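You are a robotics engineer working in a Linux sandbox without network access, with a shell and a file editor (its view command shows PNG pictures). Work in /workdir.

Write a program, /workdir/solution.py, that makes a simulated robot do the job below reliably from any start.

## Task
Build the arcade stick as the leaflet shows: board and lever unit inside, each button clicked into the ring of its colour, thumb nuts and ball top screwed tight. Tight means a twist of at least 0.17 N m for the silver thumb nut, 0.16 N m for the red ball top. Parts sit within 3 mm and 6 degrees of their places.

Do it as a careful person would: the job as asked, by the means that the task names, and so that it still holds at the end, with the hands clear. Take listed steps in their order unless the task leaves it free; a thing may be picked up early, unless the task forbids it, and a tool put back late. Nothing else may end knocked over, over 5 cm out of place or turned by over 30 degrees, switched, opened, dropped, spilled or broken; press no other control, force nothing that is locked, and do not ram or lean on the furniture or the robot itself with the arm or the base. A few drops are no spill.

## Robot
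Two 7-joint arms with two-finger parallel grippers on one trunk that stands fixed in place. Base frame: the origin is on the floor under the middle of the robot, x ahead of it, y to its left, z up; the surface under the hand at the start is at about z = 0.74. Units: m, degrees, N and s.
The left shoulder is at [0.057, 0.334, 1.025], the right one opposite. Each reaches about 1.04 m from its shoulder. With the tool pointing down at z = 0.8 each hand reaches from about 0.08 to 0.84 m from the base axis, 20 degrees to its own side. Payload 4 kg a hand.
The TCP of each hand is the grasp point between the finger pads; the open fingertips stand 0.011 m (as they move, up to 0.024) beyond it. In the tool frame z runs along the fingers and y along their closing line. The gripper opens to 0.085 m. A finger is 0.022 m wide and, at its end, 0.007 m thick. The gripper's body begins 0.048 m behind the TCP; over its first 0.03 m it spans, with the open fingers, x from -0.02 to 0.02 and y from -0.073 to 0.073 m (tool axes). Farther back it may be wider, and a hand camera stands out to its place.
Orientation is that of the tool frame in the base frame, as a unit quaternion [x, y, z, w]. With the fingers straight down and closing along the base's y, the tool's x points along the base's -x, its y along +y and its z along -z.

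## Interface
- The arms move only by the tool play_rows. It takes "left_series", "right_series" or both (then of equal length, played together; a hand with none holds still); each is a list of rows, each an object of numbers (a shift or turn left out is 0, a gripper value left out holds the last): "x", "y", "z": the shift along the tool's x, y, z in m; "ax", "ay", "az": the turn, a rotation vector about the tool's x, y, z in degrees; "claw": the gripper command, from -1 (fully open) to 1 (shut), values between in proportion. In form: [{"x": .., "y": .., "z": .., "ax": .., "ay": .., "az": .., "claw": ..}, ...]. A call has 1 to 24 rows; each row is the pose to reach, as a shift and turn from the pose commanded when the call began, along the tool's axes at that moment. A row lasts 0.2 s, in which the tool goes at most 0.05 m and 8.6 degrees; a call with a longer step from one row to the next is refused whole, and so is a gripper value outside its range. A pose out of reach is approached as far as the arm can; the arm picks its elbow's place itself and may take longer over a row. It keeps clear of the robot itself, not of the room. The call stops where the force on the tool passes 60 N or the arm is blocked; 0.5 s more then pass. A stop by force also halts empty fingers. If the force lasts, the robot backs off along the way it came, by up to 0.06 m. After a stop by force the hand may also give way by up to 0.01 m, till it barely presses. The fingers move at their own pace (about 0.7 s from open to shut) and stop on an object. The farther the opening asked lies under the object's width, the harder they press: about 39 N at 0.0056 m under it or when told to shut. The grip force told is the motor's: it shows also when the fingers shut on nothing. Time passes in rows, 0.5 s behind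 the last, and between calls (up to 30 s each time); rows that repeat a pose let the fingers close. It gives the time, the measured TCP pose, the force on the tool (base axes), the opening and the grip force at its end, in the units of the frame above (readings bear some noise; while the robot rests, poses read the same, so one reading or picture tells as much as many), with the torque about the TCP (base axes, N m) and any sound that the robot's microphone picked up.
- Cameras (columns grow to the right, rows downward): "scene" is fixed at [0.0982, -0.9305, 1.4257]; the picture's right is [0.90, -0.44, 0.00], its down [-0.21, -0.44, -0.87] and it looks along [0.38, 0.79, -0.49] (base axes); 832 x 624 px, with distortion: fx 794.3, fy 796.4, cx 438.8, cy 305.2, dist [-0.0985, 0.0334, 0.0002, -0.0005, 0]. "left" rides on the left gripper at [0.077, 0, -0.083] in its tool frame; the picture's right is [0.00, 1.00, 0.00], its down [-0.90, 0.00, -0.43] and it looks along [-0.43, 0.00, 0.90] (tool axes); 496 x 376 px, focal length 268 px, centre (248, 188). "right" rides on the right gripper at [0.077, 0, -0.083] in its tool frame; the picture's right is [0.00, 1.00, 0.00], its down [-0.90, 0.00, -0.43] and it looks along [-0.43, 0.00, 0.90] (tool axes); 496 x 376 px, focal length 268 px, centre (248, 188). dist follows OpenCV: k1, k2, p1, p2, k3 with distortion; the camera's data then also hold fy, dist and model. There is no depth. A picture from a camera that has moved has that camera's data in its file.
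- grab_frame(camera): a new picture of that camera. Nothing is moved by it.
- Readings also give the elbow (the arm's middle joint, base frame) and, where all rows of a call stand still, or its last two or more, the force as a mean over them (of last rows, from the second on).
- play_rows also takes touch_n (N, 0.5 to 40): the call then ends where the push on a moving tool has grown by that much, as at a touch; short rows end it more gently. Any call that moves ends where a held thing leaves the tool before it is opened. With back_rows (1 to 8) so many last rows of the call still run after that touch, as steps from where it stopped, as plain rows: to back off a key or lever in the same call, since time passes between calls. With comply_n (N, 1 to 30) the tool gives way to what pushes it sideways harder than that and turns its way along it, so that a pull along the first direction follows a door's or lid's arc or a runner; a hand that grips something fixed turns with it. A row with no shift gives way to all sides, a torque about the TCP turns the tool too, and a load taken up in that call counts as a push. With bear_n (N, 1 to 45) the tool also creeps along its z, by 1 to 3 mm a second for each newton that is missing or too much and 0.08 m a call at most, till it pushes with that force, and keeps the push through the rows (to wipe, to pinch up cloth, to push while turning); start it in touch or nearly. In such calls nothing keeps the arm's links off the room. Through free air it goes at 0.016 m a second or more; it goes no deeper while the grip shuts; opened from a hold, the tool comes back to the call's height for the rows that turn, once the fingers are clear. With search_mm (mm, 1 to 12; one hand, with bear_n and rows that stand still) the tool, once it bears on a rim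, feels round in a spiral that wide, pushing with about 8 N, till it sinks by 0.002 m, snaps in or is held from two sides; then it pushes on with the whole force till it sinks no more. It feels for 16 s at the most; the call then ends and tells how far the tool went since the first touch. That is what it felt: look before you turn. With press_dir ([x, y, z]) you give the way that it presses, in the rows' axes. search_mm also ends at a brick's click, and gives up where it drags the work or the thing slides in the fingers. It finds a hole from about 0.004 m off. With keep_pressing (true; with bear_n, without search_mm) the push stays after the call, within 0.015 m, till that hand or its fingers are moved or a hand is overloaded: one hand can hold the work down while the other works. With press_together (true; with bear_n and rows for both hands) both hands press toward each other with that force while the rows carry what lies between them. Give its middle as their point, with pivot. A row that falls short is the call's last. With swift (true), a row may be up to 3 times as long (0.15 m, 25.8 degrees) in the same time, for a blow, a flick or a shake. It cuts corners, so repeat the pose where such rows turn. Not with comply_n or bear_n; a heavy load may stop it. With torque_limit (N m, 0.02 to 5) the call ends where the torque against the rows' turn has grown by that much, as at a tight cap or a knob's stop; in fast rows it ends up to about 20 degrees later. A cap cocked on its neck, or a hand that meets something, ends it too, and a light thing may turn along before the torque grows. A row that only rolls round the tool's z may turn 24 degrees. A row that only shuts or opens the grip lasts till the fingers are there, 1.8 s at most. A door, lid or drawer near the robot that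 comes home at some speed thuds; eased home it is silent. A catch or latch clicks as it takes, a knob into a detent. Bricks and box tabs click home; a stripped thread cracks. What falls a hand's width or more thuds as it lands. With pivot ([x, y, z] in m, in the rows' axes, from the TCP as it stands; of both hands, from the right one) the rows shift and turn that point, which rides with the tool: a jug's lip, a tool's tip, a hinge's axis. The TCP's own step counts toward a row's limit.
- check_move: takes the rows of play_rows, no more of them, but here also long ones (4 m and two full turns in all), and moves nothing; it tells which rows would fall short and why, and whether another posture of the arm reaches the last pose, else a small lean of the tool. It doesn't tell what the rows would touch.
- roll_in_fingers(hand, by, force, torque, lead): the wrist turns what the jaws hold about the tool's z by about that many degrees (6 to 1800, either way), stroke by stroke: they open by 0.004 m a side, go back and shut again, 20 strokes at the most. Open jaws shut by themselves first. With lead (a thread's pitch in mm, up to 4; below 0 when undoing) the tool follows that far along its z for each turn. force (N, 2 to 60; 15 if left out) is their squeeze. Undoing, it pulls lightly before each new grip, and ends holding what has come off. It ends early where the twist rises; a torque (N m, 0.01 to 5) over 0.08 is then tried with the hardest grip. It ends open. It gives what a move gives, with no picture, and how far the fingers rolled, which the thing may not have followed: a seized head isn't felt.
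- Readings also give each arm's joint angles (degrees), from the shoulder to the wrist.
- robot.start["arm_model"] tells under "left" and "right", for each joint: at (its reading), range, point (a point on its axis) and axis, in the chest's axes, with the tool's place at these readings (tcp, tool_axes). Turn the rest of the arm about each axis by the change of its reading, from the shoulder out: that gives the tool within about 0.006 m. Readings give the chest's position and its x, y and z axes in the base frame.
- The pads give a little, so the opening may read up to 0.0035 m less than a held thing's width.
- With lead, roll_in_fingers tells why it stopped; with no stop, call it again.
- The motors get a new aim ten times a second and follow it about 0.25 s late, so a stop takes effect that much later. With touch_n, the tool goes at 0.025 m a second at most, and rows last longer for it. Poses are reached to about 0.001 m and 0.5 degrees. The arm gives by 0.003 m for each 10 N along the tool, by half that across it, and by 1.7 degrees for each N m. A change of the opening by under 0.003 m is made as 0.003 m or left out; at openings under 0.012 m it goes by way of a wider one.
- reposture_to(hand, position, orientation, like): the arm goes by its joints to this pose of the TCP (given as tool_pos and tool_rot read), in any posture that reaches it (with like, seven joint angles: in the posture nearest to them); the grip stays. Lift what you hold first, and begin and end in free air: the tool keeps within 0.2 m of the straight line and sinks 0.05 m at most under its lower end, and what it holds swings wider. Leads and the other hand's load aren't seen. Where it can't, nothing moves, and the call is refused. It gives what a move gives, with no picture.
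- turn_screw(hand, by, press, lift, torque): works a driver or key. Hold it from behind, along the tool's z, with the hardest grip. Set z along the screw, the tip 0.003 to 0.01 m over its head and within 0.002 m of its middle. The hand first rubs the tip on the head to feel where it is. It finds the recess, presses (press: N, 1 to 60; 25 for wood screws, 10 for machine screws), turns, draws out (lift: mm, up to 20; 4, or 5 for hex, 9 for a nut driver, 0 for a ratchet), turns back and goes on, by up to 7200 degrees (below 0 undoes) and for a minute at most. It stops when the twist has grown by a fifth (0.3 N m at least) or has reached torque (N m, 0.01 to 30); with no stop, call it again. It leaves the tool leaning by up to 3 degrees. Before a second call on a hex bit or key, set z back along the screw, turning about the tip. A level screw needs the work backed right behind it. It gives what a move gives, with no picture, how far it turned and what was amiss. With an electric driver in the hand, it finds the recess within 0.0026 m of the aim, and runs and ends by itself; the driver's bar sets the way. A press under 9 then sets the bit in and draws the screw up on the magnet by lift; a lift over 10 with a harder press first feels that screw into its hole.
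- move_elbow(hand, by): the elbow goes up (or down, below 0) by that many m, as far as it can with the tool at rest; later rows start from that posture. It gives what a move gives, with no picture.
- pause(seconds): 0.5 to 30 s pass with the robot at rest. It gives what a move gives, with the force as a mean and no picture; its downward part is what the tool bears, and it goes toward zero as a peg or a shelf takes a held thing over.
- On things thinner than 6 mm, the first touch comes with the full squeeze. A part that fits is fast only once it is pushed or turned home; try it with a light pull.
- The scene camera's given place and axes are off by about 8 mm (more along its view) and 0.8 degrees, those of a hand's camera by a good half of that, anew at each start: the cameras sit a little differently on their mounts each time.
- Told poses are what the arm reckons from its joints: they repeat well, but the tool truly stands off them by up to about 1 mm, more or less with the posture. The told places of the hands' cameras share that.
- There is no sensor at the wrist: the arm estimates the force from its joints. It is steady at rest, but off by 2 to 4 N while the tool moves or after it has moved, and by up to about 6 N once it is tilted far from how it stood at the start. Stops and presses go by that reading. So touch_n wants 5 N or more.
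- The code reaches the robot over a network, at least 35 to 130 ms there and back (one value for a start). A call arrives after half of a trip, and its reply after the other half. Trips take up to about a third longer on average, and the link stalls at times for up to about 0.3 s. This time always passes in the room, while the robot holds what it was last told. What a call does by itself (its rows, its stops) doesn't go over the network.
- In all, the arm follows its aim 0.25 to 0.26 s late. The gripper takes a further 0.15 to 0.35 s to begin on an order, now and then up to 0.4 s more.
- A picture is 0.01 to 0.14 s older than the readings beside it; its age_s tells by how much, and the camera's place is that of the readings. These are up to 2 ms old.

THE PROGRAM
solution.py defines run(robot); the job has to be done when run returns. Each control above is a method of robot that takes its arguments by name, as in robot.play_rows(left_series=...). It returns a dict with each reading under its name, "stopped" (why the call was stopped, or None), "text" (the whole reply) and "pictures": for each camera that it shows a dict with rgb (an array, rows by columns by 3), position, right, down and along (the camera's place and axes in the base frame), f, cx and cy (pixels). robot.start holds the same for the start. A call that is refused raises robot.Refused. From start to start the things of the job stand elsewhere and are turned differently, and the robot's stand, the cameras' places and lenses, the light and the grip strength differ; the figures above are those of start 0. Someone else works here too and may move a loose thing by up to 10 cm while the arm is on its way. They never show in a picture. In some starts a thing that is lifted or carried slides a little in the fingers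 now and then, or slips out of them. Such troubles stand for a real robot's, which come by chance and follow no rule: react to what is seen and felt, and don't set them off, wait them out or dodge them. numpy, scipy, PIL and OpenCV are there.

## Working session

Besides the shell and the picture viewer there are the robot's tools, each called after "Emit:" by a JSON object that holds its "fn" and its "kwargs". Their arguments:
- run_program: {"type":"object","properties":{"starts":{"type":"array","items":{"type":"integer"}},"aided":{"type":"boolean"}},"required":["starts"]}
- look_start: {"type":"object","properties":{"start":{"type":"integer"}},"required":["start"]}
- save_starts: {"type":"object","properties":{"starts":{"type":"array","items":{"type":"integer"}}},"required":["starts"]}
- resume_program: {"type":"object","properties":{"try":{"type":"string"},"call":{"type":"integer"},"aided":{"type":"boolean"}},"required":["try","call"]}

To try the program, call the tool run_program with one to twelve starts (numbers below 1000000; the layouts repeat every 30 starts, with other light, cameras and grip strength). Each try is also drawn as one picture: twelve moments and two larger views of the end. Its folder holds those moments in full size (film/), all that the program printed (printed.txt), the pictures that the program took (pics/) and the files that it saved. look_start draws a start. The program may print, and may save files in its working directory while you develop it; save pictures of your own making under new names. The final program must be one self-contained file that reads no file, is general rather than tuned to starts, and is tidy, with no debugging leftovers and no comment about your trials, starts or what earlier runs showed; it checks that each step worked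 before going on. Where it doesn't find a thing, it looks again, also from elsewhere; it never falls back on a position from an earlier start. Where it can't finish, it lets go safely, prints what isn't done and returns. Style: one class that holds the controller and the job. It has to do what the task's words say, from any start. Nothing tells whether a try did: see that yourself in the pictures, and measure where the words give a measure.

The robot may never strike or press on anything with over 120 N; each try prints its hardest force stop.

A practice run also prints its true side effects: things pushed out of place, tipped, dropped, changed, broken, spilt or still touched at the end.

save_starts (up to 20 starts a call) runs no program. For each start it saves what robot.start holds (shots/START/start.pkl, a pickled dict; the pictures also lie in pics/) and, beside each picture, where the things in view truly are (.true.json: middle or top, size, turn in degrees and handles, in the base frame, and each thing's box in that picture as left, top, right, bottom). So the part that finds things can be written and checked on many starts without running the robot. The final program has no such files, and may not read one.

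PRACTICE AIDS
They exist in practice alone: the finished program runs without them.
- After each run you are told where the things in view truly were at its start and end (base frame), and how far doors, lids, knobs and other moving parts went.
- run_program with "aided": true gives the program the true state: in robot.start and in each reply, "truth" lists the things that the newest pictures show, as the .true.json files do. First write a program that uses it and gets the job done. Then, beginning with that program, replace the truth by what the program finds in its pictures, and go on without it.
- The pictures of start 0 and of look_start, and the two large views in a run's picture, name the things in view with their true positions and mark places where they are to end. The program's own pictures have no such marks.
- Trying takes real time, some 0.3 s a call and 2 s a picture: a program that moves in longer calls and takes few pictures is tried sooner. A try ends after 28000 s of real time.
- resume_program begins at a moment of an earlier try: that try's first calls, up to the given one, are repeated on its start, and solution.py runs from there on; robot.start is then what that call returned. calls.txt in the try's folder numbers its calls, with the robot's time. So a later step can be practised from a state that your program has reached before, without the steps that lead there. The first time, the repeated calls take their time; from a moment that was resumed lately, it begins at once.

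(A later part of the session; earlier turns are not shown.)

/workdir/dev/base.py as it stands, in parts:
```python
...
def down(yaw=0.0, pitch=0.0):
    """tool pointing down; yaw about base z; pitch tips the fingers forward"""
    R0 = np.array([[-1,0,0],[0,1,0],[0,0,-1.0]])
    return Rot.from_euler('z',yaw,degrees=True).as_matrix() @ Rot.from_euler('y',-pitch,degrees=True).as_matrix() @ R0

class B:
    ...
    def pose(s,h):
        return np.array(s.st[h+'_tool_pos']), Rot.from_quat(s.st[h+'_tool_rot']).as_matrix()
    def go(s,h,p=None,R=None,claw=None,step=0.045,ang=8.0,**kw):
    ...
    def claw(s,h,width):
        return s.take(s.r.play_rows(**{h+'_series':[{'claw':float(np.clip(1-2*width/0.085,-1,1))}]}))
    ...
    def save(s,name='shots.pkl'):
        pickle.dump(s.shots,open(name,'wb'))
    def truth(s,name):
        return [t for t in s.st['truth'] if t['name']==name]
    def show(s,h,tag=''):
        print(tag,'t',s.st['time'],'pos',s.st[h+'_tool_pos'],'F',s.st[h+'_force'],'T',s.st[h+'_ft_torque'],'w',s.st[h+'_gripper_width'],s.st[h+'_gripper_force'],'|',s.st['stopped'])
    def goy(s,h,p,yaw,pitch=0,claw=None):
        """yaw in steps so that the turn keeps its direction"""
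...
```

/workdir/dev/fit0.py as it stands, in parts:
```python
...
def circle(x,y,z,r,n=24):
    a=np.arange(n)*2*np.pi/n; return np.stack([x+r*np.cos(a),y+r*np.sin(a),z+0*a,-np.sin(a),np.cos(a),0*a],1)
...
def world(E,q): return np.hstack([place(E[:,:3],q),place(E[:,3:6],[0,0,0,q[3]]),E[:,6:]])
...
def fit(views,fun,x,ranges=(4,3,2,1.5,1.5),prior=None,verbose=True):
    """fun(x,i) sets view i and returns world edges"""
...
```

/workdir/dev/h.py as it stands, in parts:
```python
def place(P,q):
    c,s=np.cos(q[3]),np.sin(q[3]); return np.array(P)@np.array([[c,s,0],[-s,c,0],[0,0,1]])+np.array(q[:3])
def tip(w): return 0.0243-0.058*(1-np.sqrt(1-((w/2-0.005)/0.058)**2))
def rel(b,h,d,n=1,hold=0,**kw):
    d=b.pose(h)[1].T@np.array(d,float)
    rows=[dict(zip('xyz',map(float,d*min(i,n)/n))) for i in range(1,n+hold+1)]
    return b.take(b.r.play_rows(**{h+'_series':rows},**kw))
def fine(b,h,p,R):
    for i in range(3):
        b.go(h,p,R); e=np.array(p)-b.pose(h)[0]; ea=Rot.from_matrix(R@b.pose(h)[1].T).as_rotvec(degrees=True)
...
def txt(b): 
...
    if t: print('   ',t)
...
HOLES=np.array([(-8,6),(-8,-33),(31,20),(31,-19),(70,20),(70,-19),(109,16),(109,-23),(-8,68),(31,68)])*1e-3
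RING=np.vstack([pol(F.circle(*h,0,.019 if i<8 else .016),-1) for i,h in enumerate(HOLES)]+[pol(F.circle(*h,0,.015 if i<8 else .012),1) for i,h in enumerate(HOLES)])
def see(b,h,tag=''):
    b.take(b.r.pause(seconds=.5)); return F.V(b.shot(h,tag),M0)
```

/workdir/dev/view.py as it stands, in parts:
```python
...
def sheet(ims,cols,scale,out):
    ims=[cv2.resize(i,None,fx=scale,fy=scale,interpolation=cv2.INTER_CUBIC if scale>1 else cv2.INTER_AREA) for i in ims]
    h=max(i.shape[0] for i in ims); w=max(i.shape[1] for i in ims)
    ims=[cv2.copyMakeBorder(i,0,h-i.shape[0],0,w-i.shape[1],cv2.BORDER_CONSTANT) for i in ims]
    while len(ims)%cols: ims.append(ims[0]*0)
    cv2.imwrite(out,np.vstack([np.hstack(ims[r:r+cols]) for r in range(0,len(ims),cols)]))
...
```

```bash
cd /workdir && cat dev/fit0.py && cat dev/view.py && cat dev/h.py
```

```text
import numpy as np, cv2, pickle
from scipy.spatial.transform import Rotation as Rot
class V:
    def __init__(s,pic,mount=None):
        s.pic=pic; s.rgb=pic['rgb']; s.im=cv2.GaussianBlur((255*(s.rgb/255.)**2.2).astype(np.float32),(0,0),0.6)
        R=np.array([pic['right'],pic['down'],pic['along']]).T; u,_,vt=np.linalg.svd(R); s.R0=u@vt; s.p0=np.array(pic['position'])
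        s.f=pic['f']; s.c=np.array([pic['cx'],pic['cy']]); s.set(np.zeros(6) if mount is None else mount)
        g=s.rgb.max(2); m=(cv2.GaussianBlur(g,(0,0),1.5)<0)
        M=np.zeros(g.shape,np.uint8)
        cv2.fillPoly(M,[np.array([(118,228),(152,228),(160,265),(118,360),(125,376),(0,376),(0,315),(60,290),(88,255)]),np.array([(378,228),(344,228),(336,265),(378,360),(371,376),(496,376),(496,315),(436,290),(408,255)])],1)
        s.hid=M>0
    def set(s,m,df=0):
        s.R=s.R0@Rot.from_rotvec(m[3:6]).as_matrix(); s.p=s.p0+s.R0@m[:3]; s.ff=s.f*(1+df)
    def px(s,P):
        q=(P-s.p)@s.R; return q[...,:2]/q[...,2:]*s.ff+s.c-0.5
    def at(s,uv,z):
        d=np.concatenate([(np.asarray(uv,float)+0.5-s.c)/s.ff,np.ones(np.shape(uv)[:-1]+(1,))],-1)@s.R.T
        return s.p+d*((z-s.p[2])/d[...,2:])
    def rect(s,pose,z,w,h,res):
        x,y=np.meshgrid(np.arange(-w/2,w/2+1e-9,res),np.arange(h/2,-h/2-1e-9,-res))
        P=place(np.stack([x,y,0*x],-1),[pose[0],pose[1],z,pose[-1]]); uv=s.px(P).astype(np.float32)
        return cv2.remap(s.rgb,uv[...,0],uv[...,1],cv2.INTER_CUBIC)
def place(P,q):
    c,s=np.cos(q[3]),np.sin(q[3]); return P@np.array([[c,s,0],[-s,c,0],[0,0,1]])+np.array(q[:3])
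def circle(x,y,z,r,n=24):
    a=np.arange(n)*2*np.pi/n; return np.stack([x+r*np.cos(a),y+r*np.sin(a),z+0*a,-np.sin(a),np.cos(a),0*a],1)
def line(a,b,n=12):
    a=np.array(a,float);b=np.array(b,float); t=(np.arange(n)+.5)/n; return np.hstack([a+(b-a)*t[:,None],np.tile((b-a)/np.linalg.norm(b-a),(n,1))])
def rectangle(x,y,z,w,h,n=12):
    c=[(x-w/2,y-h/2,z),(x+w/2,y-h/2,z),(x+w/2,y+h/2,z),(x-w/2,y+h/2,z)]
    return np.vstack([line(c[i],c[(i+1)%4],n) for i in range(4)])
def world(E,q): return np.hstack([place(E[:,:3],q),place(E[:,3:6],[0,0,0,q[3]]),E[:,6:]])
def find(v,E,rng,thr=1.5):
    uv=v.px(E[:,:3]); t=v.px(E[:,:3]+E[:,3:6]*1e-4)-uv; t/=np.linalg.norm(t,axis=1)[:,None]; n=np.stack([-t[:,1],t[:,0]],1)
    o=np.arange(-rng-1,rng+1.01,0.5); g=(uv[:,None]+n[:,None]*o[None,:,None]).astype(np.float32)
    pr=cv2.remap(v.im,g[...,0],g[...,1],cv2.INTER_CUBIC,borderMode=cv2.BORDER_REPLICATE)
    d=pr[:,2:]-pr[:,:-2]; m=np.linalg.norm(d,axis=2)
    if E.shape[1]>6:
        pol=E[:,6:7]; m=np.where(pol==0,m,m*(d.sum(2)*pol>0))
    k=np.argmax(m[:,1:-1],1)+1; i=np.arange(len(k)); a,b,c=m[i,k-1],m[i,k],m[i,k+1]
    off=o[1:-1][k]+0.25*(a-c)/np.minimum(a-2*b+c,-1e-6)
    H,W=v.hid.shape; ins=(uv[:,0]>3)&(uv[:,0]<W-4)&(uv[:,1]>3)&(uv[:,1]<H-4)
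    ok=ins&(b>thr)&(b>=a)&(b>=c); ok[ins]&=~v.hid[uv[ins,1].astype(int),uv[ins,0].astype(int)]
    return uv+n*off[:,None],n,ok
def fit(views,fun,x,ranges=(4,3,2,1.5,1.5),prior=None,verbose=True):
    """fun(x,i) sets view i and returns world edges"""
    x=np.array(x,float); x0=x.copy()
    for rng in ranges:
        F=[find(v,fun(x,i),rng) for i,v in enumerate(views)]
        def res(x):
            out=[]
            for i,v in enumerate(views):
                E=fun(x,i); out.append(((v.px(E[:,:3])-F[i][0])*F[i][1]).sum(1)[F[i][2]])
            return np.concatenate(out)
        r=res(x); J=np.stack([(res(x+1e-6*e)-r)/1e-6 for e in np.eye(len(x))],1); dx=np.zeros(len(x))
        for it in range(10):
            rr=r+J@dx; w=1/(1+(rr/(0.2*rng))**2)
            A=J.T@(J*w[:,None]); b=-J.T@(w*r)
            if prior is not None: A=A+np.diag(1/np.array(prior)**2); b=b-(x-x0)/np.array(prior)**2
            dx=np.linalg.solve(A+1e-6*np.eye(len(x)),b)
        x=x+dx
    r=res(x)
    if verbose: print('n',len(r),'mad',np.median(abs(r)).round(3))
    return x
def draw(v,E,sc=2):
    im=cv2.resize(v.rgb[...,::-1],None,fx=sc,fy=sc,interpolation=cv2.INTER_CUBIC)
    for u in v.px(E[:,:3]):
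        if abs(u).max()<2000: cv2.circle(im,(int(round((u[0]+.5)*sc-.5)),int(round((u[1]+.5)*sc-.5))),1,(255,255,0),-1)
    return im
import sys,pickle,cv2,numpy as np
def sheet(ims,cols,scale,out):
    ims=[cv2.resize(i,None,fx=scale,fy=scale,interpolation=cv2.INTER_CUBIC if scale>1 else cv2.INTER_AREA) for i in ims]
    h=max(i.shape[0] for i in ims); w=max(i.shape[1] for i in ims)
    ims=[cv2.copyMakeBorder(i,0,h-i.shape[0],0,w-i.shape[1],cv2.BORDER_CONSTANT) for i in ims]
    while len(ims)%cols: ims.append(ims[0]*0)
    cv2.imwrite(out,np.vstack([np.hstack(ims[r:r+cols]) for r in range(0,len(ims),cols)]))
if __name__=='__main__':
    S=pickle.load(open(sys.argv[1]+'/shots.pkl','rb'))
    idx=eval(sys.argv[2]) if sys.argv[2]!='all' else range(len(S))
    ims=[]
    for i in idx:
        im=np.ascontiguousarray(S[i]['rgb'][...,::-1]); 
        if im.shape[1]>500 and len(idx)>2: im=cv2.resize(im,(496,376),interpolation=cv2.INTER_AREA)
        cv2.putText(im,f"{i} {S[i]['tag']}",(3,12),0,.4,(255,0,255),1); ims.append(im)
    sheet(ims,int(sys.argv[3]),float(sys.argv[4]),sys.argv[5] if len(sys.argv)>5 else '/workdir/v/a.png')
def place(P,q):
    c,s=np.cos(q[3]),np.sin(q[3]); return np.array(P)@np.array([[c,s,0],[-s,c,0],[0,0,1]])+np.array(q[:3])
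def tip(w): return 0.0243-0.058*(1-np.sqrt(1-((w/2-0.005)/0.058)**2))
def rel(b,h,d,n=1,hold=0,**kw):
    d=b.pose(h)[1].T@np.array(d,float)
    rows=[dict(zip('xyz',map(float,d*min(i,n)/n))) for i in range(1,n+hold+1)]
    return b.take(b.r.play_rows(**{h+'_series':rows},**kw))
def fine(b,h,p,R):
    for i in range(3):
        b.go(h,p,R); e=np.array(p)-b.pose(h)[0]; ea=Rot.from_matrix(R@b.pose(h)[1].T).as_rotvec(degrees=True)
        if 0: print('   fine',np.round(e*1000,1),np.round(ea,2))
        if np.linalg.norm(e)<0.0005: break
def txt(b): 
    t=[l for l in b.last['text'].split('\n') if not l.startswith(('left_','right_','chest','time','left joints','right joints'))]
    if t: print('   ',t)
CASE=[.66225,.24533,.74,np.radians(-95.27)]
import sys; sys.path.insert(0,'/workdir/dev')
import fit0 as F
M0=np.load('/workdir/dev/mount0.npy')
def pol(E,p): return np.hstack([E,np.full((len(E),1),p)])
HOLES=np.array([(-8,6),(-8,-33),(31,20),(31,-19),(70,20),(70,-19),(109,16),(109,-23),(-8,68),(31,68)])*1e-3
RING=np.vstack([pol(F.circle(*h,0,.019 if i<8 else .016),-1) for i,h in enumerate(HOLES)]+[pol(F.circle(*h,0,.015 if i<8 else .012),1) for i,h in enumerate(HOLES)])

def see(b,h,tag=''):
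    b.take(b.r.pause(seconds=.5)); return F.V(b.shot(h,tag),M0)
```

View /workdir/start0/pics/000_scene.png

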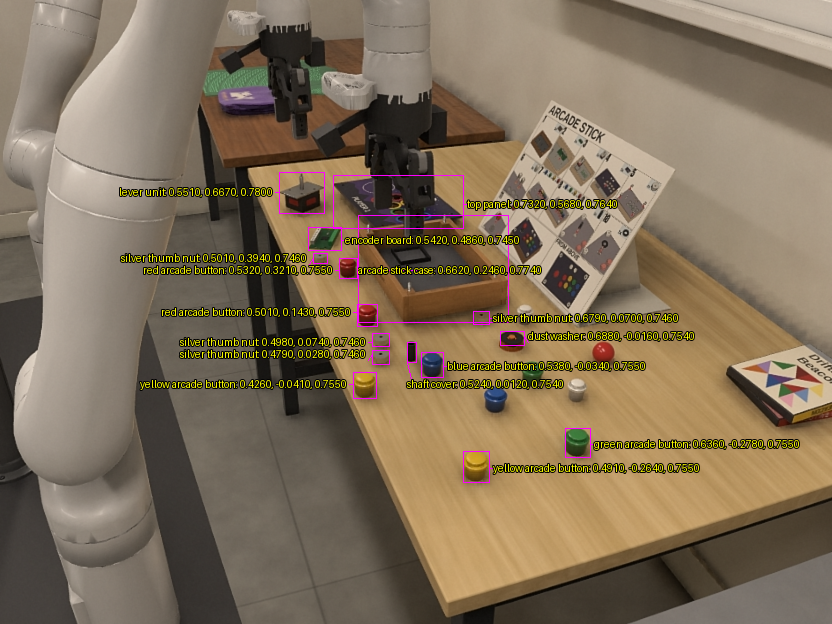

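```bash
cd /workdir && ls runs/013_start3 runs/013_start3/pics && cat dev/e4.py && cat dev/e6.py dev/e7.py && python -c "
import sys; sys.path.insert(0,'dev')
import view,cv2,glob
ims=[]
for s in (3,15):
    f=sorted(glob.glob(f'runs/013_start{s}/pics/*left.png')); print(f)
    ims+=[cv2.imread(x) for x in f[-8:]]
view.sheet(ims,4,1,'v/a.png')
"; python -c "
import pickle
s=pickle.load(open('/workdir/shots/0/start.pkl','rb')); print(s['arm_model']); print(s['text']); print(list(s))"
```

```text
runs/013_start3:
calls.txt
film
film.png
meta.pkl
pics
printed.txt
solution.py

runs/013_start3/pics:
000_left.json
000_left.png
000_right.json
000_right.png
000_scene.json
000_scene.png
004_right.json
004_right.png
008_left.json
008_left.png
010_left.json
010_left.png
013_left.json
013_left.png
015_left.json
015_left.png
017_left.json
017_left.png
019_right.json
019_right.png
022_right.json
022_right.png
025_right.json
025_right.png
028_right.json
028_right.png
031_right.json
031_right.png
034_left.json
034_left.png
037_left.json
037_left.png
041_left.json
041_left.png
def run(robot):
    b=B(robot); h='left'; b.yaw={'left':264.73}
    lx,ly,lyaw=.55128,.66706,-63.49+270
    b.claw(h,0.07); b.goy(h,[.6,.3,.93],lyaw); b.goy(h,[lx,ly,.93],lyaw)
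    z=0.74+0.028+tip(.054)
    fine(b,h,[lx,ly,z],down(lyaw)); b.claw(h,.047); b.show(h,'grip'); b.shot(h,'lever')
    b.go(h,[lx,ly,.92]); b.show(h,'lifted'); b.shot('scene')
    P=place([-.078,-.008,0],CASE); yaw=-95.27+270
    b.goy(h,[P[0],P[1],0.92],yaw)
    fine(b,h,[P[0],P[1],z+.02],down(yaw)); b.shot(h,'over'); b.show(h)
    for i in range(8):
        rel(b,h,[0,0,-0.002],2,2); b.show(h,f'z {b.pose(h)[0][2]-z:.4f}'); txt(b)
        if b.st[h+'_force'][2]>15: break
    b.shot(h,'in'); b.claw(h,0.064); b.go(h,[P[0],P[1],0.90]); b.shot(h,'done')
    print(b.truth('lever unit'),P)
    # drag the case by its near wall
    P=place([0,-.09,0],CASE); yaw=-95.27+180
    b.claw(h,.03); b.goy(h,[P[0],P[1],.90],yaw); fine(b,h,[P[0],P[1],.775+tip(.01)],down(yaw)); b.claw(h,0); b.show(h,'wall')
    for i in range(3):
        rel(b,h,[-.02,0,0],4); b.show(h,'drag'); txt(b)
    b.claw(h,.03); rel(b,h,[0,0,.09],2); b.shot(h,'case'); b.shot('scene')
    print(b.truth('arcade stick case'))
    b.save()
def run(robot):
    b=B(robot); h='left'; b.yaw={'left':90}
    b.goy(h,[.61,.24,.87],85); v=see(b,h)
    q=F.fit([v],lambda x,i:F.world(RING,x),[.6096,.2468,.797,np.radians(-95.1)],ranges=(3,2,1.5)); print(q,np.degrees(q[3]))
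    b.goy(h,[.501,.394,.87],-5); b.goy(h,[.495,.394,.80],-5); v=see(b,h,'nut')
    n=F.fit([v],lambda x,i:np.vstack([pol(F.circle(x[0],x[1],.7527,.0125),0),pol(F.circle(x[0],x[1],.7527,.0026,16),1)]),[.501,.394]); print(n)
    b.claw(h,.04); z=.74+.004+tip(.025); fine(b,h,[*n,z],down(-5)); b.claw(h,.020); b.show(h,'grip'); zg=b.pose(h)[0][2]
    b.go(h,[*n,.87]); see(b,h,'held')
    S=place([-.123,-.078,0],q); b.goy(h,[S[0],S[1],.87],85)
    fine(b,h,[S[0],S[1],zg+.068+.003],down(85)); see(b,h,'over'); b.show(h); print(S)
    for i in range(8):
        rel(b,h,[0,0,-0.0015],2,2); b.show(h,f'z {b.pose(h)[0][2]-zg:.4f}'); txt(b)
        if b.st[h+'_force'][2]>5: break
    see(b,h,'on')
    for i in range(4):
        t=time.time(); b.take(robot.roll_in_fingers(hand=h,by=720,lead=0.8,torque=0.25)); b.show(h,f'z {b.pose(h)[0][2]-zg:.4f} {time.time()-t:.1f}s'); txt(b); see(b,h,'roll')
        print([t for t in b.truth('silver thumb nut') if t['centre'][2]>.76], b.st[h+'_joint angles'])
    b.save()
def turn(b,h,deg,n=1,hold=0,dz=0,**kw):
    return b.take(b.r.play_rows(**{h+'_series':[dict(az=deg*min(i,n)/n,z=dz*min(i,n)/n) for i in range(1,n+hold+1)]},**kw))
def run(robot):
    b=B(robot); h='left'
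    nut=lambda: [t['yaw'] for t in b.truth('silver thumb nut') if t['centre'][2]>.76]
    def rep(tag):
        txt(b); T=b.st['left_ft_torque']; Fo=b.st['left_force']; b.shot(h); print(tag,'T',T,'F',Fo,'yaw',round(np.degrees(np.arctan2(-b.pose(h)[1][1,0],-b.pose(h)[1][0,0])),1),nut(),b.st['left_gripper_width'],b.truth('arcade stick case')[0]['yaw'])
    turn(b,h,-120,5); rep('back'); turn(b,h,30,5); rep('free'); b.claw(h,0); rep('grip')
    for i in range(18):
        turn(b,h,8,2); rep(i)
    for i in range(6):
        turn(b,h,-5,2); rep(i)
    b.claw(h,.036); rep('open')
['runs/013_start3/pics/000_left.png', 'runs/013_start3/pics/008_left.png', 'runs/013_start3/pics/010_left.png', 'runs/013_start3/pics/013_left.png', 'runs/013_start3/pics/015_left.png', 'runs/013_start3/pics/017_left.png', 'runs/013_start3/pics/034_left.png', 'runs/013_start3/pics/037_left.png', 'runs/013_start3/pics/041_left.png']
['runs/013_start15/pics/000_left.png', 'runs/013_start15/pics/008_left.png', 'runs/013_start15/pics/010_left.png', 'runs/013_start15/pics/013_left.png', 'runs/013_start15/pics/015_left.png', 'runs/013_start15/pics/018_left.png', 'runs/013_start15/pics/034_left.png', 'runs/013_start15/pics/038_left.png', 'runs/013_start15/pics/041_left.png']
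{'left': {'at': [-33.57, 24.63, -78.12, 89.84, 24.29, 85.21, 134.48], 'range': [[-175.0, 175.0], [-126.0, 126.0], [-175.0, 175.0], [2.0, 145.0], [-175.0, 175.0], [-117.0, 117.0], [-175.0, 175.0]], 'point': [[0.06, 0.33, -0.1284], [0.057, 0.3345, 0.0], [0.1265, 0.3883, 0.1912], [0.1956, 0.4325, 0.3851], [0.3371, 0.28, 0.3703], [0.4109, 0.2046, 0.3615], [0.4111, 0.2047, 0.1941]], 'axis': [[0.0, 0.0, -1.0], [-0.553, 0.8332, 0.0], [0.3472, 0.2304, 0.909], [0.6274, 0.6634, -0.4078], [0.698, -0.7112, -0.0832], [0.7139, 0.7003, 0.0024], [0.002, 0.0015, -1.0]], 'slides': [False, False, False, False, False, False, False], 'tcp': [0.4114, 0.2049, 0.052], 'tool_axes': [[-1.0, 0.0006, -0.002], [0.0006, 1.0, 0.0015], [0.002, 0.0015, -1.0]]}, 'right': {'at': [-1.85, 19.29, -39.16, 84.53, 12.06, 80.51, 142.39], 'range': [[-175.0, 175.0], [-126.0, 126.0], [-175.0, 175.0], [2.0, 145.0], [-175.0, 175.0], [-117.0, 117.0], [-175.0, 175.0]], 'point': [[0.06, -0.33, -0.1284], [0.0598, -0.3354, 0.0], [0.1291, -0.344, 0.1986], [0.1949, -0.3412, 0.3985], [0.3538, -0.2103, 0.3654], [0.4363, -0.1462, 0.348], [0.436, -0.1457, 0.1805]], 'axis': [[0.0, 0.0, 1.0], [0.0322, 0.9995, 0.0], [-0.3301, 0.0106, -0.9439], [-0.5707, 0.7942, 0.2086], [-0.7799, -0.6038, 0.1649], [-0.6118, 0.791, 0.0025], [0.0015, -0.002, 1.0]], 'slides': [False, False, False, False, False, False, False], 'tcp': [0.4357, -0.1454, 0.0385], 'tool_axes': [[-1.0, -0.0019, 0.0015], [-0.0019, 1.0, 0.002], [-0.0015, 0.002, -1.0]]}}
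time: 0.0
left_tool_pos: [0.4112, 0.205, 1.0768]
left_tool_rot: [0.0, 1.0, 0.001, 0.001]
left_force: [0.0, 0.0, 0.0]
left_ft_torque: [0.0, 0.0, 0.0]
left_gripper_width: 0.0853
left_gripper_force: 0.1
left_joint angles: [-33.6, 24.6, -78.1, 89.8, 24.3, 85.2, 134.5]
left_elbow: [0.195, 0.4329, 1.41]
right_tool_pos: [0.4357, -0.1454, 1.0633]
right_tool_rot: [-0.001, 1.0, 0.001, -0.001]
right_force: [0.0, 0.0, 0.0]
right_ft_torque: [0.0, 0.0, 0.0]
right_gripper_width: 0.0853
right_gripper_force: 0.1
right_joint angles: [-1.8, 19.3, -39.2, 84.5, 12.1, 80.5, 142.4]
right_elbow: [0.1951, -0.341, 1.423]
chest position: [-0.0001, 0.0, 1.0247]
chest axes: [[1.0, 0.0003, 0.0], [-0.0003, 1.0, 0.0], [0.0, 0.0, 1.0]]
['stopped', 'text', 'time', 'left_tool_pos', 'left_tool_rot', 'left_force', 'left_ft_torque', 'left_gripper_width', 'left_gripper_force', 'left_joint angles', 'left_elbow', 'right_tool_pos', 'right_tool_rot', 'right_force', 'right_ft_torque', 'right_gripper_width', 'right_gripper_force', 'right_joint angles', 'right_elbow', 'chest position', 'chest axes', 'pictures', 'arm_model']
```

View /workdir/v/a.png

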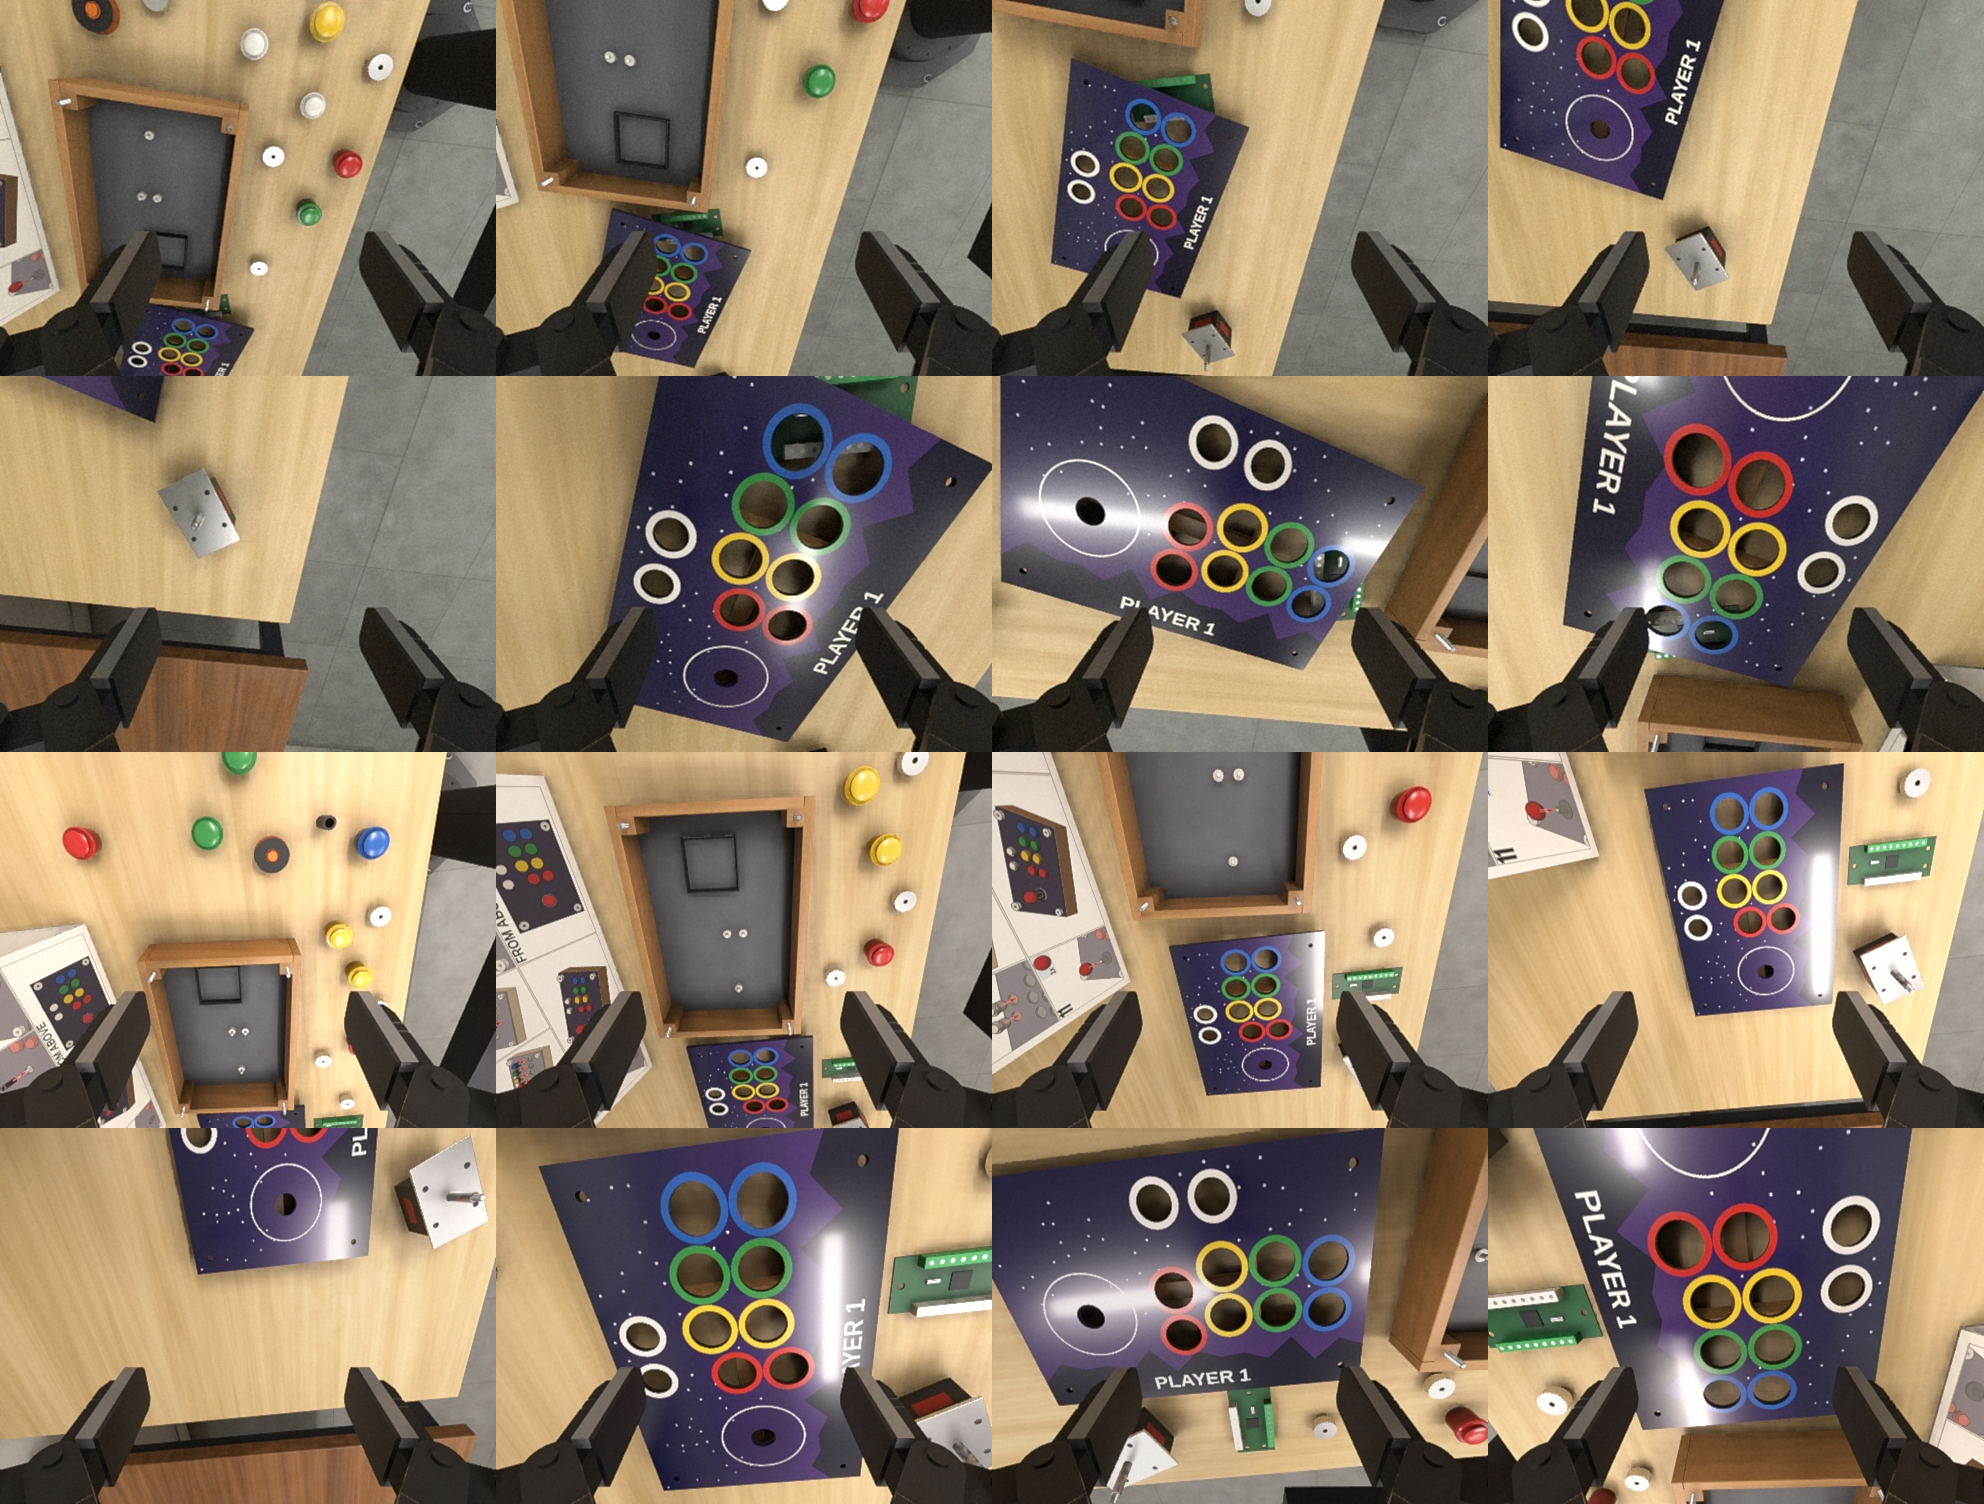

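```bash
cd /workdir && cat > dev/e8.py <<'EOF'
def run(robot):
    b=B(robot); h='left'; b.yaw={'left':90}
    r=robot.check_move(left_series=[dict(az=100),dict(az=200),dict(az=300),dict(az=300,x=.6)]); print({k:v for k,v in r.items() if k not in('truth','pictures')})
    r=robot.check_move(left_series=[dict(az=-100),dict(az=-200),dict(az=-300)]); print({k:v for k,v in r.items() if k not in('truth','pictures')})
    r=robot.check_move(left_series=[dict(x=.05)]); print({k:v for k,v in r.items() if k not in('truth','pictures')})
    b.goy(h,[.61,.24,.87],85); v=see(b,h)
    q=F.fit([v],lambda x,i:F.world(RING,x),[.6096,.2468,.797,np.radians(-95.1)],ranges=(3,2,1.5)); print(q,np.degrees(q[3]))
    for k in range(2):
        b.claw(h,.085);b.goy(h,[.48,.23,.95],85); see(b,h)
        n=[t['centre'] for t in b.truth('red arcade button') if t['centre'][2]<.77][0][:2]; print(n)
        b.goy(h,[*n,.82],175); v=see(b,h,'button')
        n=F.fit([v],lambda x,i:F.circle(x[0],x[1],.7635,.0165),n); print(n)
        b.claw(h,.045); z=.74+.016+tip(.033); fine(b,h,[*n,z],down(175)); b.claw(h,.029); b.show(h,'grip'); zg=b.pose(h)[0][2]
        b.go(h,[*n,.87]); see(b,h,'held')
        S=place([*HOLES[k],0],q); b.goy(h,[S[0],S[1],.87],175)
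        fine(b,h,[S[0],S[1],zg+.0566+.003],down(175)); see(b,h,'over'); b.show(h); print(S)
        for i in range(6):
            rel(b,h,[0,0,-0.0025],2,2); b.show(h,f'z {b.pose(h)[0][2]-zg-.0566:.4f}'); txt(b)
            if b.st[h+'_force'][2]>15: break
        see(b,h,'in'); b.claw(h,.04); rel(b,h,[0,0,.04],2); see(b,h,'free'); print([t['centre'] for t in b.truth('red arcade button')])
        b.claw(h,0); fine(b,h,[S[0],S[1],.7966+.020+tip(0)],down(175))
        for i in range(16):
            rel(b,h,[0,0,-0.002],2,2); b.show(h,f'tip {b.pose(h)[0][2]-tip(0)-.7966:.4f}'); txt(b)
            if b.st[h+'_force'][2]>45 or b.st['stopped']: break
        rel(b,h,[0,0,.04],2); b.claw(h,.06); see(b,h,'pressed'); print([t['centre'] for t in b.truth('red arcade button')])
    b.save()
EOF
cat dev/base.py dev/h.py dev/e8.py > solution.py; sed -n 160,170p runs/008_start0/calls.txt | cut -c1-200
```

```text
160 195.5 s play_rows
161 195.7 s grab_frame
162 197.3 s play_rows
163 200.2 s play_rows
164 200.4 s grab_frame
165 202.7 s play_rows
166 202.9 s grab_frame
```

Emit:
{"fn": "resume_program", "kwargs": {"try": "runs/008_start0", "call": 166, "aided": true}}

```text
start 0: the program ran to its end; ended at 342 s after 118 calls; force stops 0; side effects: none; picture: runs/014_start0/film.png
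truly, at the start (base frame, m): arcade stick case middle [0.662, 0.246, 0.774], turned -95.0 degrees; encoder board middle [0.542, 0.486, 0.745], turned 58.0 degrees; lever unit middle [0.551, 0.667, 0.78], turned -63.0 degrees; top panel middle [0.732, 0.568, 0.764], turned -90.0 degrees; shaft cover middle [0.524, 0.012, 0.754], turned -73.0 degrees; dust washer middle [0.688, -0.016, 0.754], turned -90.0 degrees; silver thumb nut middle [0.501, 0.394, 0.746], turned 180.0 degrees; silver thumb nut middle [0.498, 0.074, 0.746], turned 87.0 degrees; silver thumb nut middle [0.479, 0.028, 0.746], turned -56.0 degrees; silver thumb nut middle [0.679, 0.07, 0.746], turned 117.0 degrees; red arcade button middle [0.532, 0.321, 0.755], turned 169.0 degrees; yellow arcade button middle [0.426, -0.041, 0.755], turned 93.0 degrees; green arcade button middle [0.636, -0.278, 0.755], turned -26.0 degrees; blue arcade button middle [0.538, -0.034, 0.755], turned 177.0 degrees; red arcade button middle [0.501, 0.143, 0.755], turned 158.0 degrees; yellow arcade button middle [0.491, -0.264, 0.755], turned 13.0 degrees
truly, at the end (base frame, m): arcade stick case middle [0.61, 0.247, 0.774], turned -95.0 degrees; encoder board middle [0.62, 0.198, 0.76], turned -95.0 degrees; lever unit middle [0.609, 0.325, 0.79], turned -95.0 degrees; top panel middle [0.61, 0.247, 0.794], turned -95.0 degrees; shaft cover middle [0.524, 0.012, 0.754], turned -73.0 degrees; dust washer middle [0.688, -0.016, 0.754], turned -90.0 degrees; silver thumb nut middle [0.501, 0.394, 0.746], turned 180.0 degrees; silver thumb nut middle [0.498, 0.074, 0.746], turned 87.0 degrees; silver thumb nut middle [0.479, 0.028, 0.746], turned -56.0 degrees; silver thumb nut middle [0.679, 0.07, 0.746],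 turned 117.0 degrees; red arcade button middle [0.617, 0.255, 0.792], turned 164.0 degrees; yellow arcade button middle [0.426, -0.041, 0.755], turned 93.0 degrees; green arcade button middle [0.636, -0.278, 0.755], turned -26.0 degrees; blue arcade button middle [0.538, -0.034, 0.755], turned 177.0 degrees; red arcade button middle [0.578, 0.258, 0.792], turned 163.0 degrees; yellow arcade button middle [0.491, -0.264, 0.755], turned 13.0 degrees
0.25844411 0.79660834]
z 0.0001 t 298.0 pos [0.5782, 0.2579, 0.836] F [-0.1, 2.7, -0.8] T [-0.45, 0.08, 0.15] w 0.0324 17.3 | None
z -0.0021 t 299.5 pos [0.5783, 0.2577, 0.8338] F [-0.1, 0.7, -0.1] T [-0.12, -0.06, 0.23] w 0.0324 17.7 | None
z -0.0047 t 300.9 pos [0.5783, 0.2577, 0.8312] F [1.2, 0.3, -0.4] T [-0.02, 0.18, 0.17] w 0.0324 18.1 | None
z -0.0068 t 302.4 pos [0.5782, 0.258, 0.8291] F [1.4, 0.9, 0.4] T [-0.22, 0.18, 0.17] w 0.0324 17.4 | None
z -0.0102 t 303.9 pos [0.5783, 0.2581, 0.8257] F [0.6, 0.4, 1.2] T [0.0, 0.11, 0.31] w 0.0324 17.2 | None
z -0.0125 t 305.4 pos [0.5787, 0.2579, 0.8234] F [0.9, -0.2, -0.5] T [0.14, 0.14, 0.15] w 0.0324 18.4 | None
[[0.617, 0.255, 0.792], [0.577, 0.258, 0.793]]
tip 0.0180 t 315.9 pos [0.578, 0.2572, 0.8387] F [0.1, 0.9, -0.1] T [-0.23, 0.15, 0.28] w 0.0 26.8 | None
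tip 0.0162 t 317.4 pos [0.5773, 0.2577, 0.8369] F [1.4, 1.7, 1.3] T [-0.18, 0.29, 0.28] w 0.0 27.0 | None
tip 0.0138 t 318.9 pos [0.5774, 0.2579, 0.8345] F [1.0, -0.1, -0.3] T [0.04, 0.13, 0.22] w 0.0 26.8 | None
tip 0.0122 t 320.3 pos [0.5776, 0.2578, 0.8329] F [0.1, 1.2, 1.1] T [-0.23, 0.07, 0.16] w 0.0 27.1 | None
tip 0.0116 t 321.8 pos [0.5781, 0.2579, 0.8323] F [-0.3, 1.0, 4.0] T [-0.11, 0.03, 0.28] w 0.0 28.9 | None
tip 0.0115 t 323.2 pos [0.5781, 0.2579, 0.8322] F [0.0, 0.8, 6.3] T [-0.12, 0.05, 0.27] w 0.0 29.1 | None
tip 0.0114 t 324.7 pos [0.5784, 0.2579, 0.8321] F [-0.4, 0.7, 9.7] T [-0.08, 0.08, 0.25] w 0.0 28.1 | None
tip 0.0114 t 326.1 pos [0.5786, 0.2579, 0.8321] F [-1.8, 1.0, 13.3] T [-0.08, 0.16, 0.25] w 0.0 29.0 | None
tip 0.0113 t 327.6 pos [0.5786, 0.2578, 0.832] F [-3.0, 1.3, 16.8] T [-0.08, 0.19, 0.28] w 0.0 28.9 | None
tip 0.0100 t 329.1 pos [0.5782, 0.2577, 0.8307] F [-3.9, 1.5, 18.7] T [-0.12, 0.29, 0.2] w 0.0 29.3 | None
    ['heard: snap']
tip 0.0100 t 330.6 pos [0.5782, 0.2577, 0.8307] F [-4.2, 1.7, 21.7] T [-0.11, 0.31, 0.17] w 0.0 28.7 | None
tip 0.0100 t 332.0 pos [0.5782, 0.2577, 0.8307] F [-5.4, 1.9, 25.3] T [-0.1, 0.36, 0.17] w 0.0 29.1 | None
tip 0.0100 t 333.5 pos [0.5782, 0.2577, 0.8307] F [-6.5, 2.1, 28.8] T [-0.1, 0.38, 0.17] w 0.0 28.3 | None
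tip 0.0100 t 334.9 pos [0.5782, 0.2577, 0.8307] F [-7.6, 2.4, 32.3] T [-0.07, 0.39, 0.19] w 0.0 29.0 | None
tip 0.0099 t 336.4 pos [0.5782, 0.2577, 0.8306] F [-8.7, 2.8, 35.8] T [-0.07, 0.44, 0.19] w 0.0 28.7 | None
tip 0.0099 t 337.9 pos [0.5782, 0.2577, 0.8306] F [-9.8, 3.2, 39.3] T [-0.09, 0.47, 0.17] w 0.0 28.8 | None
[[0.617, 0.255, 0.792], [0.578, 0.258, 0.792]]
```

```bash
cd /workdir && head -42 runs/014_start0/printed.txt | cut -c1-900; python dev/view.py runs/014_start0 "range(2,8)" 3 1.2
```

```text
{'stopped': None, 'text': 'left hand would fall short: row 1, 2, 3 (row 1: joint 7 at its end (1 is at the shoulder); short by 0.001 m and 24.0 degrees; another posture of the arm reaches the last pose)', 'left hand would fall short': 'row 1, 2, 3 (row 1: joint 7 at its end (1 is at the shoulder); short by 0.001 m and 24.0 degrees; another posture of the arm reaches the last pose)'}
{'stopped': None, 'text': 'every row is in reach', 'every row is in reach': ''}
{'stopped': None, 'text': 'every row is in reach', 'every row is in reach': ''}
n 425 mad 0.211
[ 0.60991984  0.24754918  0.79660834 -1.65959329] -95.08769105246743
[0.503, 0.323]
n 12 mad 0.066
[0.50420609 0.32317428]
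grip t 220.8 pos [0.5044, 0.3227, 0.7796] F [0.5, 0.1, -0.1] T [0.07, 0.22, 0.18] w 0.0324 17.6 | None
 t 228.9 pos [0.6165, 0.2547, 0.8398] F [0.5, 0.9, -0.3] T [-0.17, 0.16, 0.07] w 0.0324 17.6 | None
[0.61660565 0.25498558 0.79660834]
z 0.0012 t 230.6 pos [0.6165, 0.2548, 0.8374] F [1.1, 0.6, -0.7] T [-0.11, 0.31, 0.07] w 0.0324 17.5 | None
z -0.0017 t 232.1 pos [0.6167, 0.2547, 0.8345] F [1.7, 0.4, 1.4] T [-0.17, 0.37, 0.22] w 0.0324 17.5 | None
z -0.0037 t 233.5 pos [0.6163, 0.2551, 0.8325] F [1.8, 0.7, 2.0] T [-0.02, 0.19, 0.19] w 0.0324 17.3 | None
z -0.0064 t 235.0 pos [0.6162, 0.2549, 0.8298] F [1.2, 0.7, 1.6] T [0.01, 0.25, 0.2] w 0.0324 17.2 | None
z -0.0089 t 236.4 pos [0.6163, 0.2549, 0.8273] F [0.3, 1.0, 0.5] T [-0.17, 0.16, 0.14] w 0.0324 17.3 | None
z -0.0116 t 237.9 pos [0.6165, 0.2548, 0.8246] F [0.9, 1.5, -1.3] T [-0.23, 0.15, 0.06] w 0.0324 17.2 | None
[[0.616, 0.255, 0.793], [0.488, 0.144, 0.755]]
tip 0.0176 t 248.6 pos [0.6164, 0.2544, 0.8383] F [0.6, -0.6, 0.6] T [0.08, 0.18, 0.17] w 0.0 27.2 | None
tip 0.0155 t 250.0 pos [0.6167, 0.2547, 0.8362] F [0.8, -0.4, 1.6] T [0.1, 0.22, 0.15] w 0.0 26.8 | None
tip 0.0135 t 251.5 pos [0.617, 0.2545, 0.8342] F [0.7, -0.6, 0.1] T [0.14, 0.12, 0.25] w 0.0 27.0 | None
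tip 0.0114 t 252.9 pos [0.6164, 0.2549, 0.8321] F [0.6, -1.0, 0.5] T [0.24, 0.05, 0.3] w 0.0 27.5 | None
tip 0.0114 t 254.4 pos [0.6166, 0.2548, 0.8321] F [0.1, -0.7, 3.7] T [0.25, 0.07, 0.3] w 0.0 29.1 | None
tip 0.0114 t 255.9 pos [0.6172, 0.2543, 0.8321] F [-1.0, -0.5, 7.0] T [0.24, 0.12, 0.3] w 0.0 29.2 | None
tip 0.0114 t 257.3 pos [0.6173, 0.2542, 0.8321] F [-2.4, 0.1, 10.4] T [0.25, 0.16, 0.32] w 0.0 28.8 | None
tip 0.0113 t 258.8 pos [0.6172, 0.2543, 0.832] F [-1.7, -0.3, 11.4] T [0.26, 0.12, 0.29] w 0.0 29.0 | None
tip 0.0113 t 260.2 pos [0.6172, 0.2543, 0.832] F [-2.5, -0.1, 14.6] T [0.23, 0.15, 0.3] w 0.0 29.1 | None
tip 0.0112 t 261.7 pos [0.6172, 0.2542, 0.8319] F [-3.6, 0.1, 17.9] T [0.25, 0.2, 0.31] w 0.0 28.9 | None
tip 0.0111 t 263.1 pos [0.6172, 0.2542, 0.8318] F [-4.7, 0.4, 21.1] T [0.26, 0.22, 0.29] w 0.0 28.8 | None
tip 0.0102 t 264.6 pos [0.6169, 0.2546, 0.8309] F [-6.0, 1.3, 22.7] T [0.22, 0.26, 0.41] w 0.0 29.2 | None
    ['heard: snap']
tip 0.0102 t 266.1 pos [0.6174, 0.2544, 0.8309] F [-8.1, 2.4, 25.6] T [0.13, 0.16, 0.36] w 0.0 29.1 | None
tip 0.0102 t 267.6 pos [0.6173, 0.2544, 0.8309] F [-8.2, 2.2, 28.5] T [0.14, 0.17, 0.35] w 0.0 29.1 | None
tip 0.0102 t 269.0 pos [0.6173, 0.2544, 0.8309] F [-9.4, 2.5, 31.8] T [0.13, 0.2, 0.36] w 0.0 28.8 | None
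tip 0.0102 t 270.5 pos [0.6173, 0.2544, 0.8309] F [-10.4, 2.8, 35.0] T [0.14, 0.23, 0.36] w 0.0 28.8 | None
[[0.616, 0.255, 0.792], [0.488, 0.144, 0.755]]
[0.488, 0.144]
n 14 mad 0.053
[0.4885704 0.1440785]
grip t 288.4 pos [0.4883, 0.1441, 0.7793] F [-0.4, -0.3, 1.3] T [0.02, -0.02, -0.04] w 0.0324 17.4 | None
 t 296.4 pos [0.5779, 0.2578, 0.8383] F [1.0, 0.3, -1.0] T [-0.05, 0.33, 0.08] w 0.0324 16.9 | None
[0.5777593  0.25844411 0.79660834]
```

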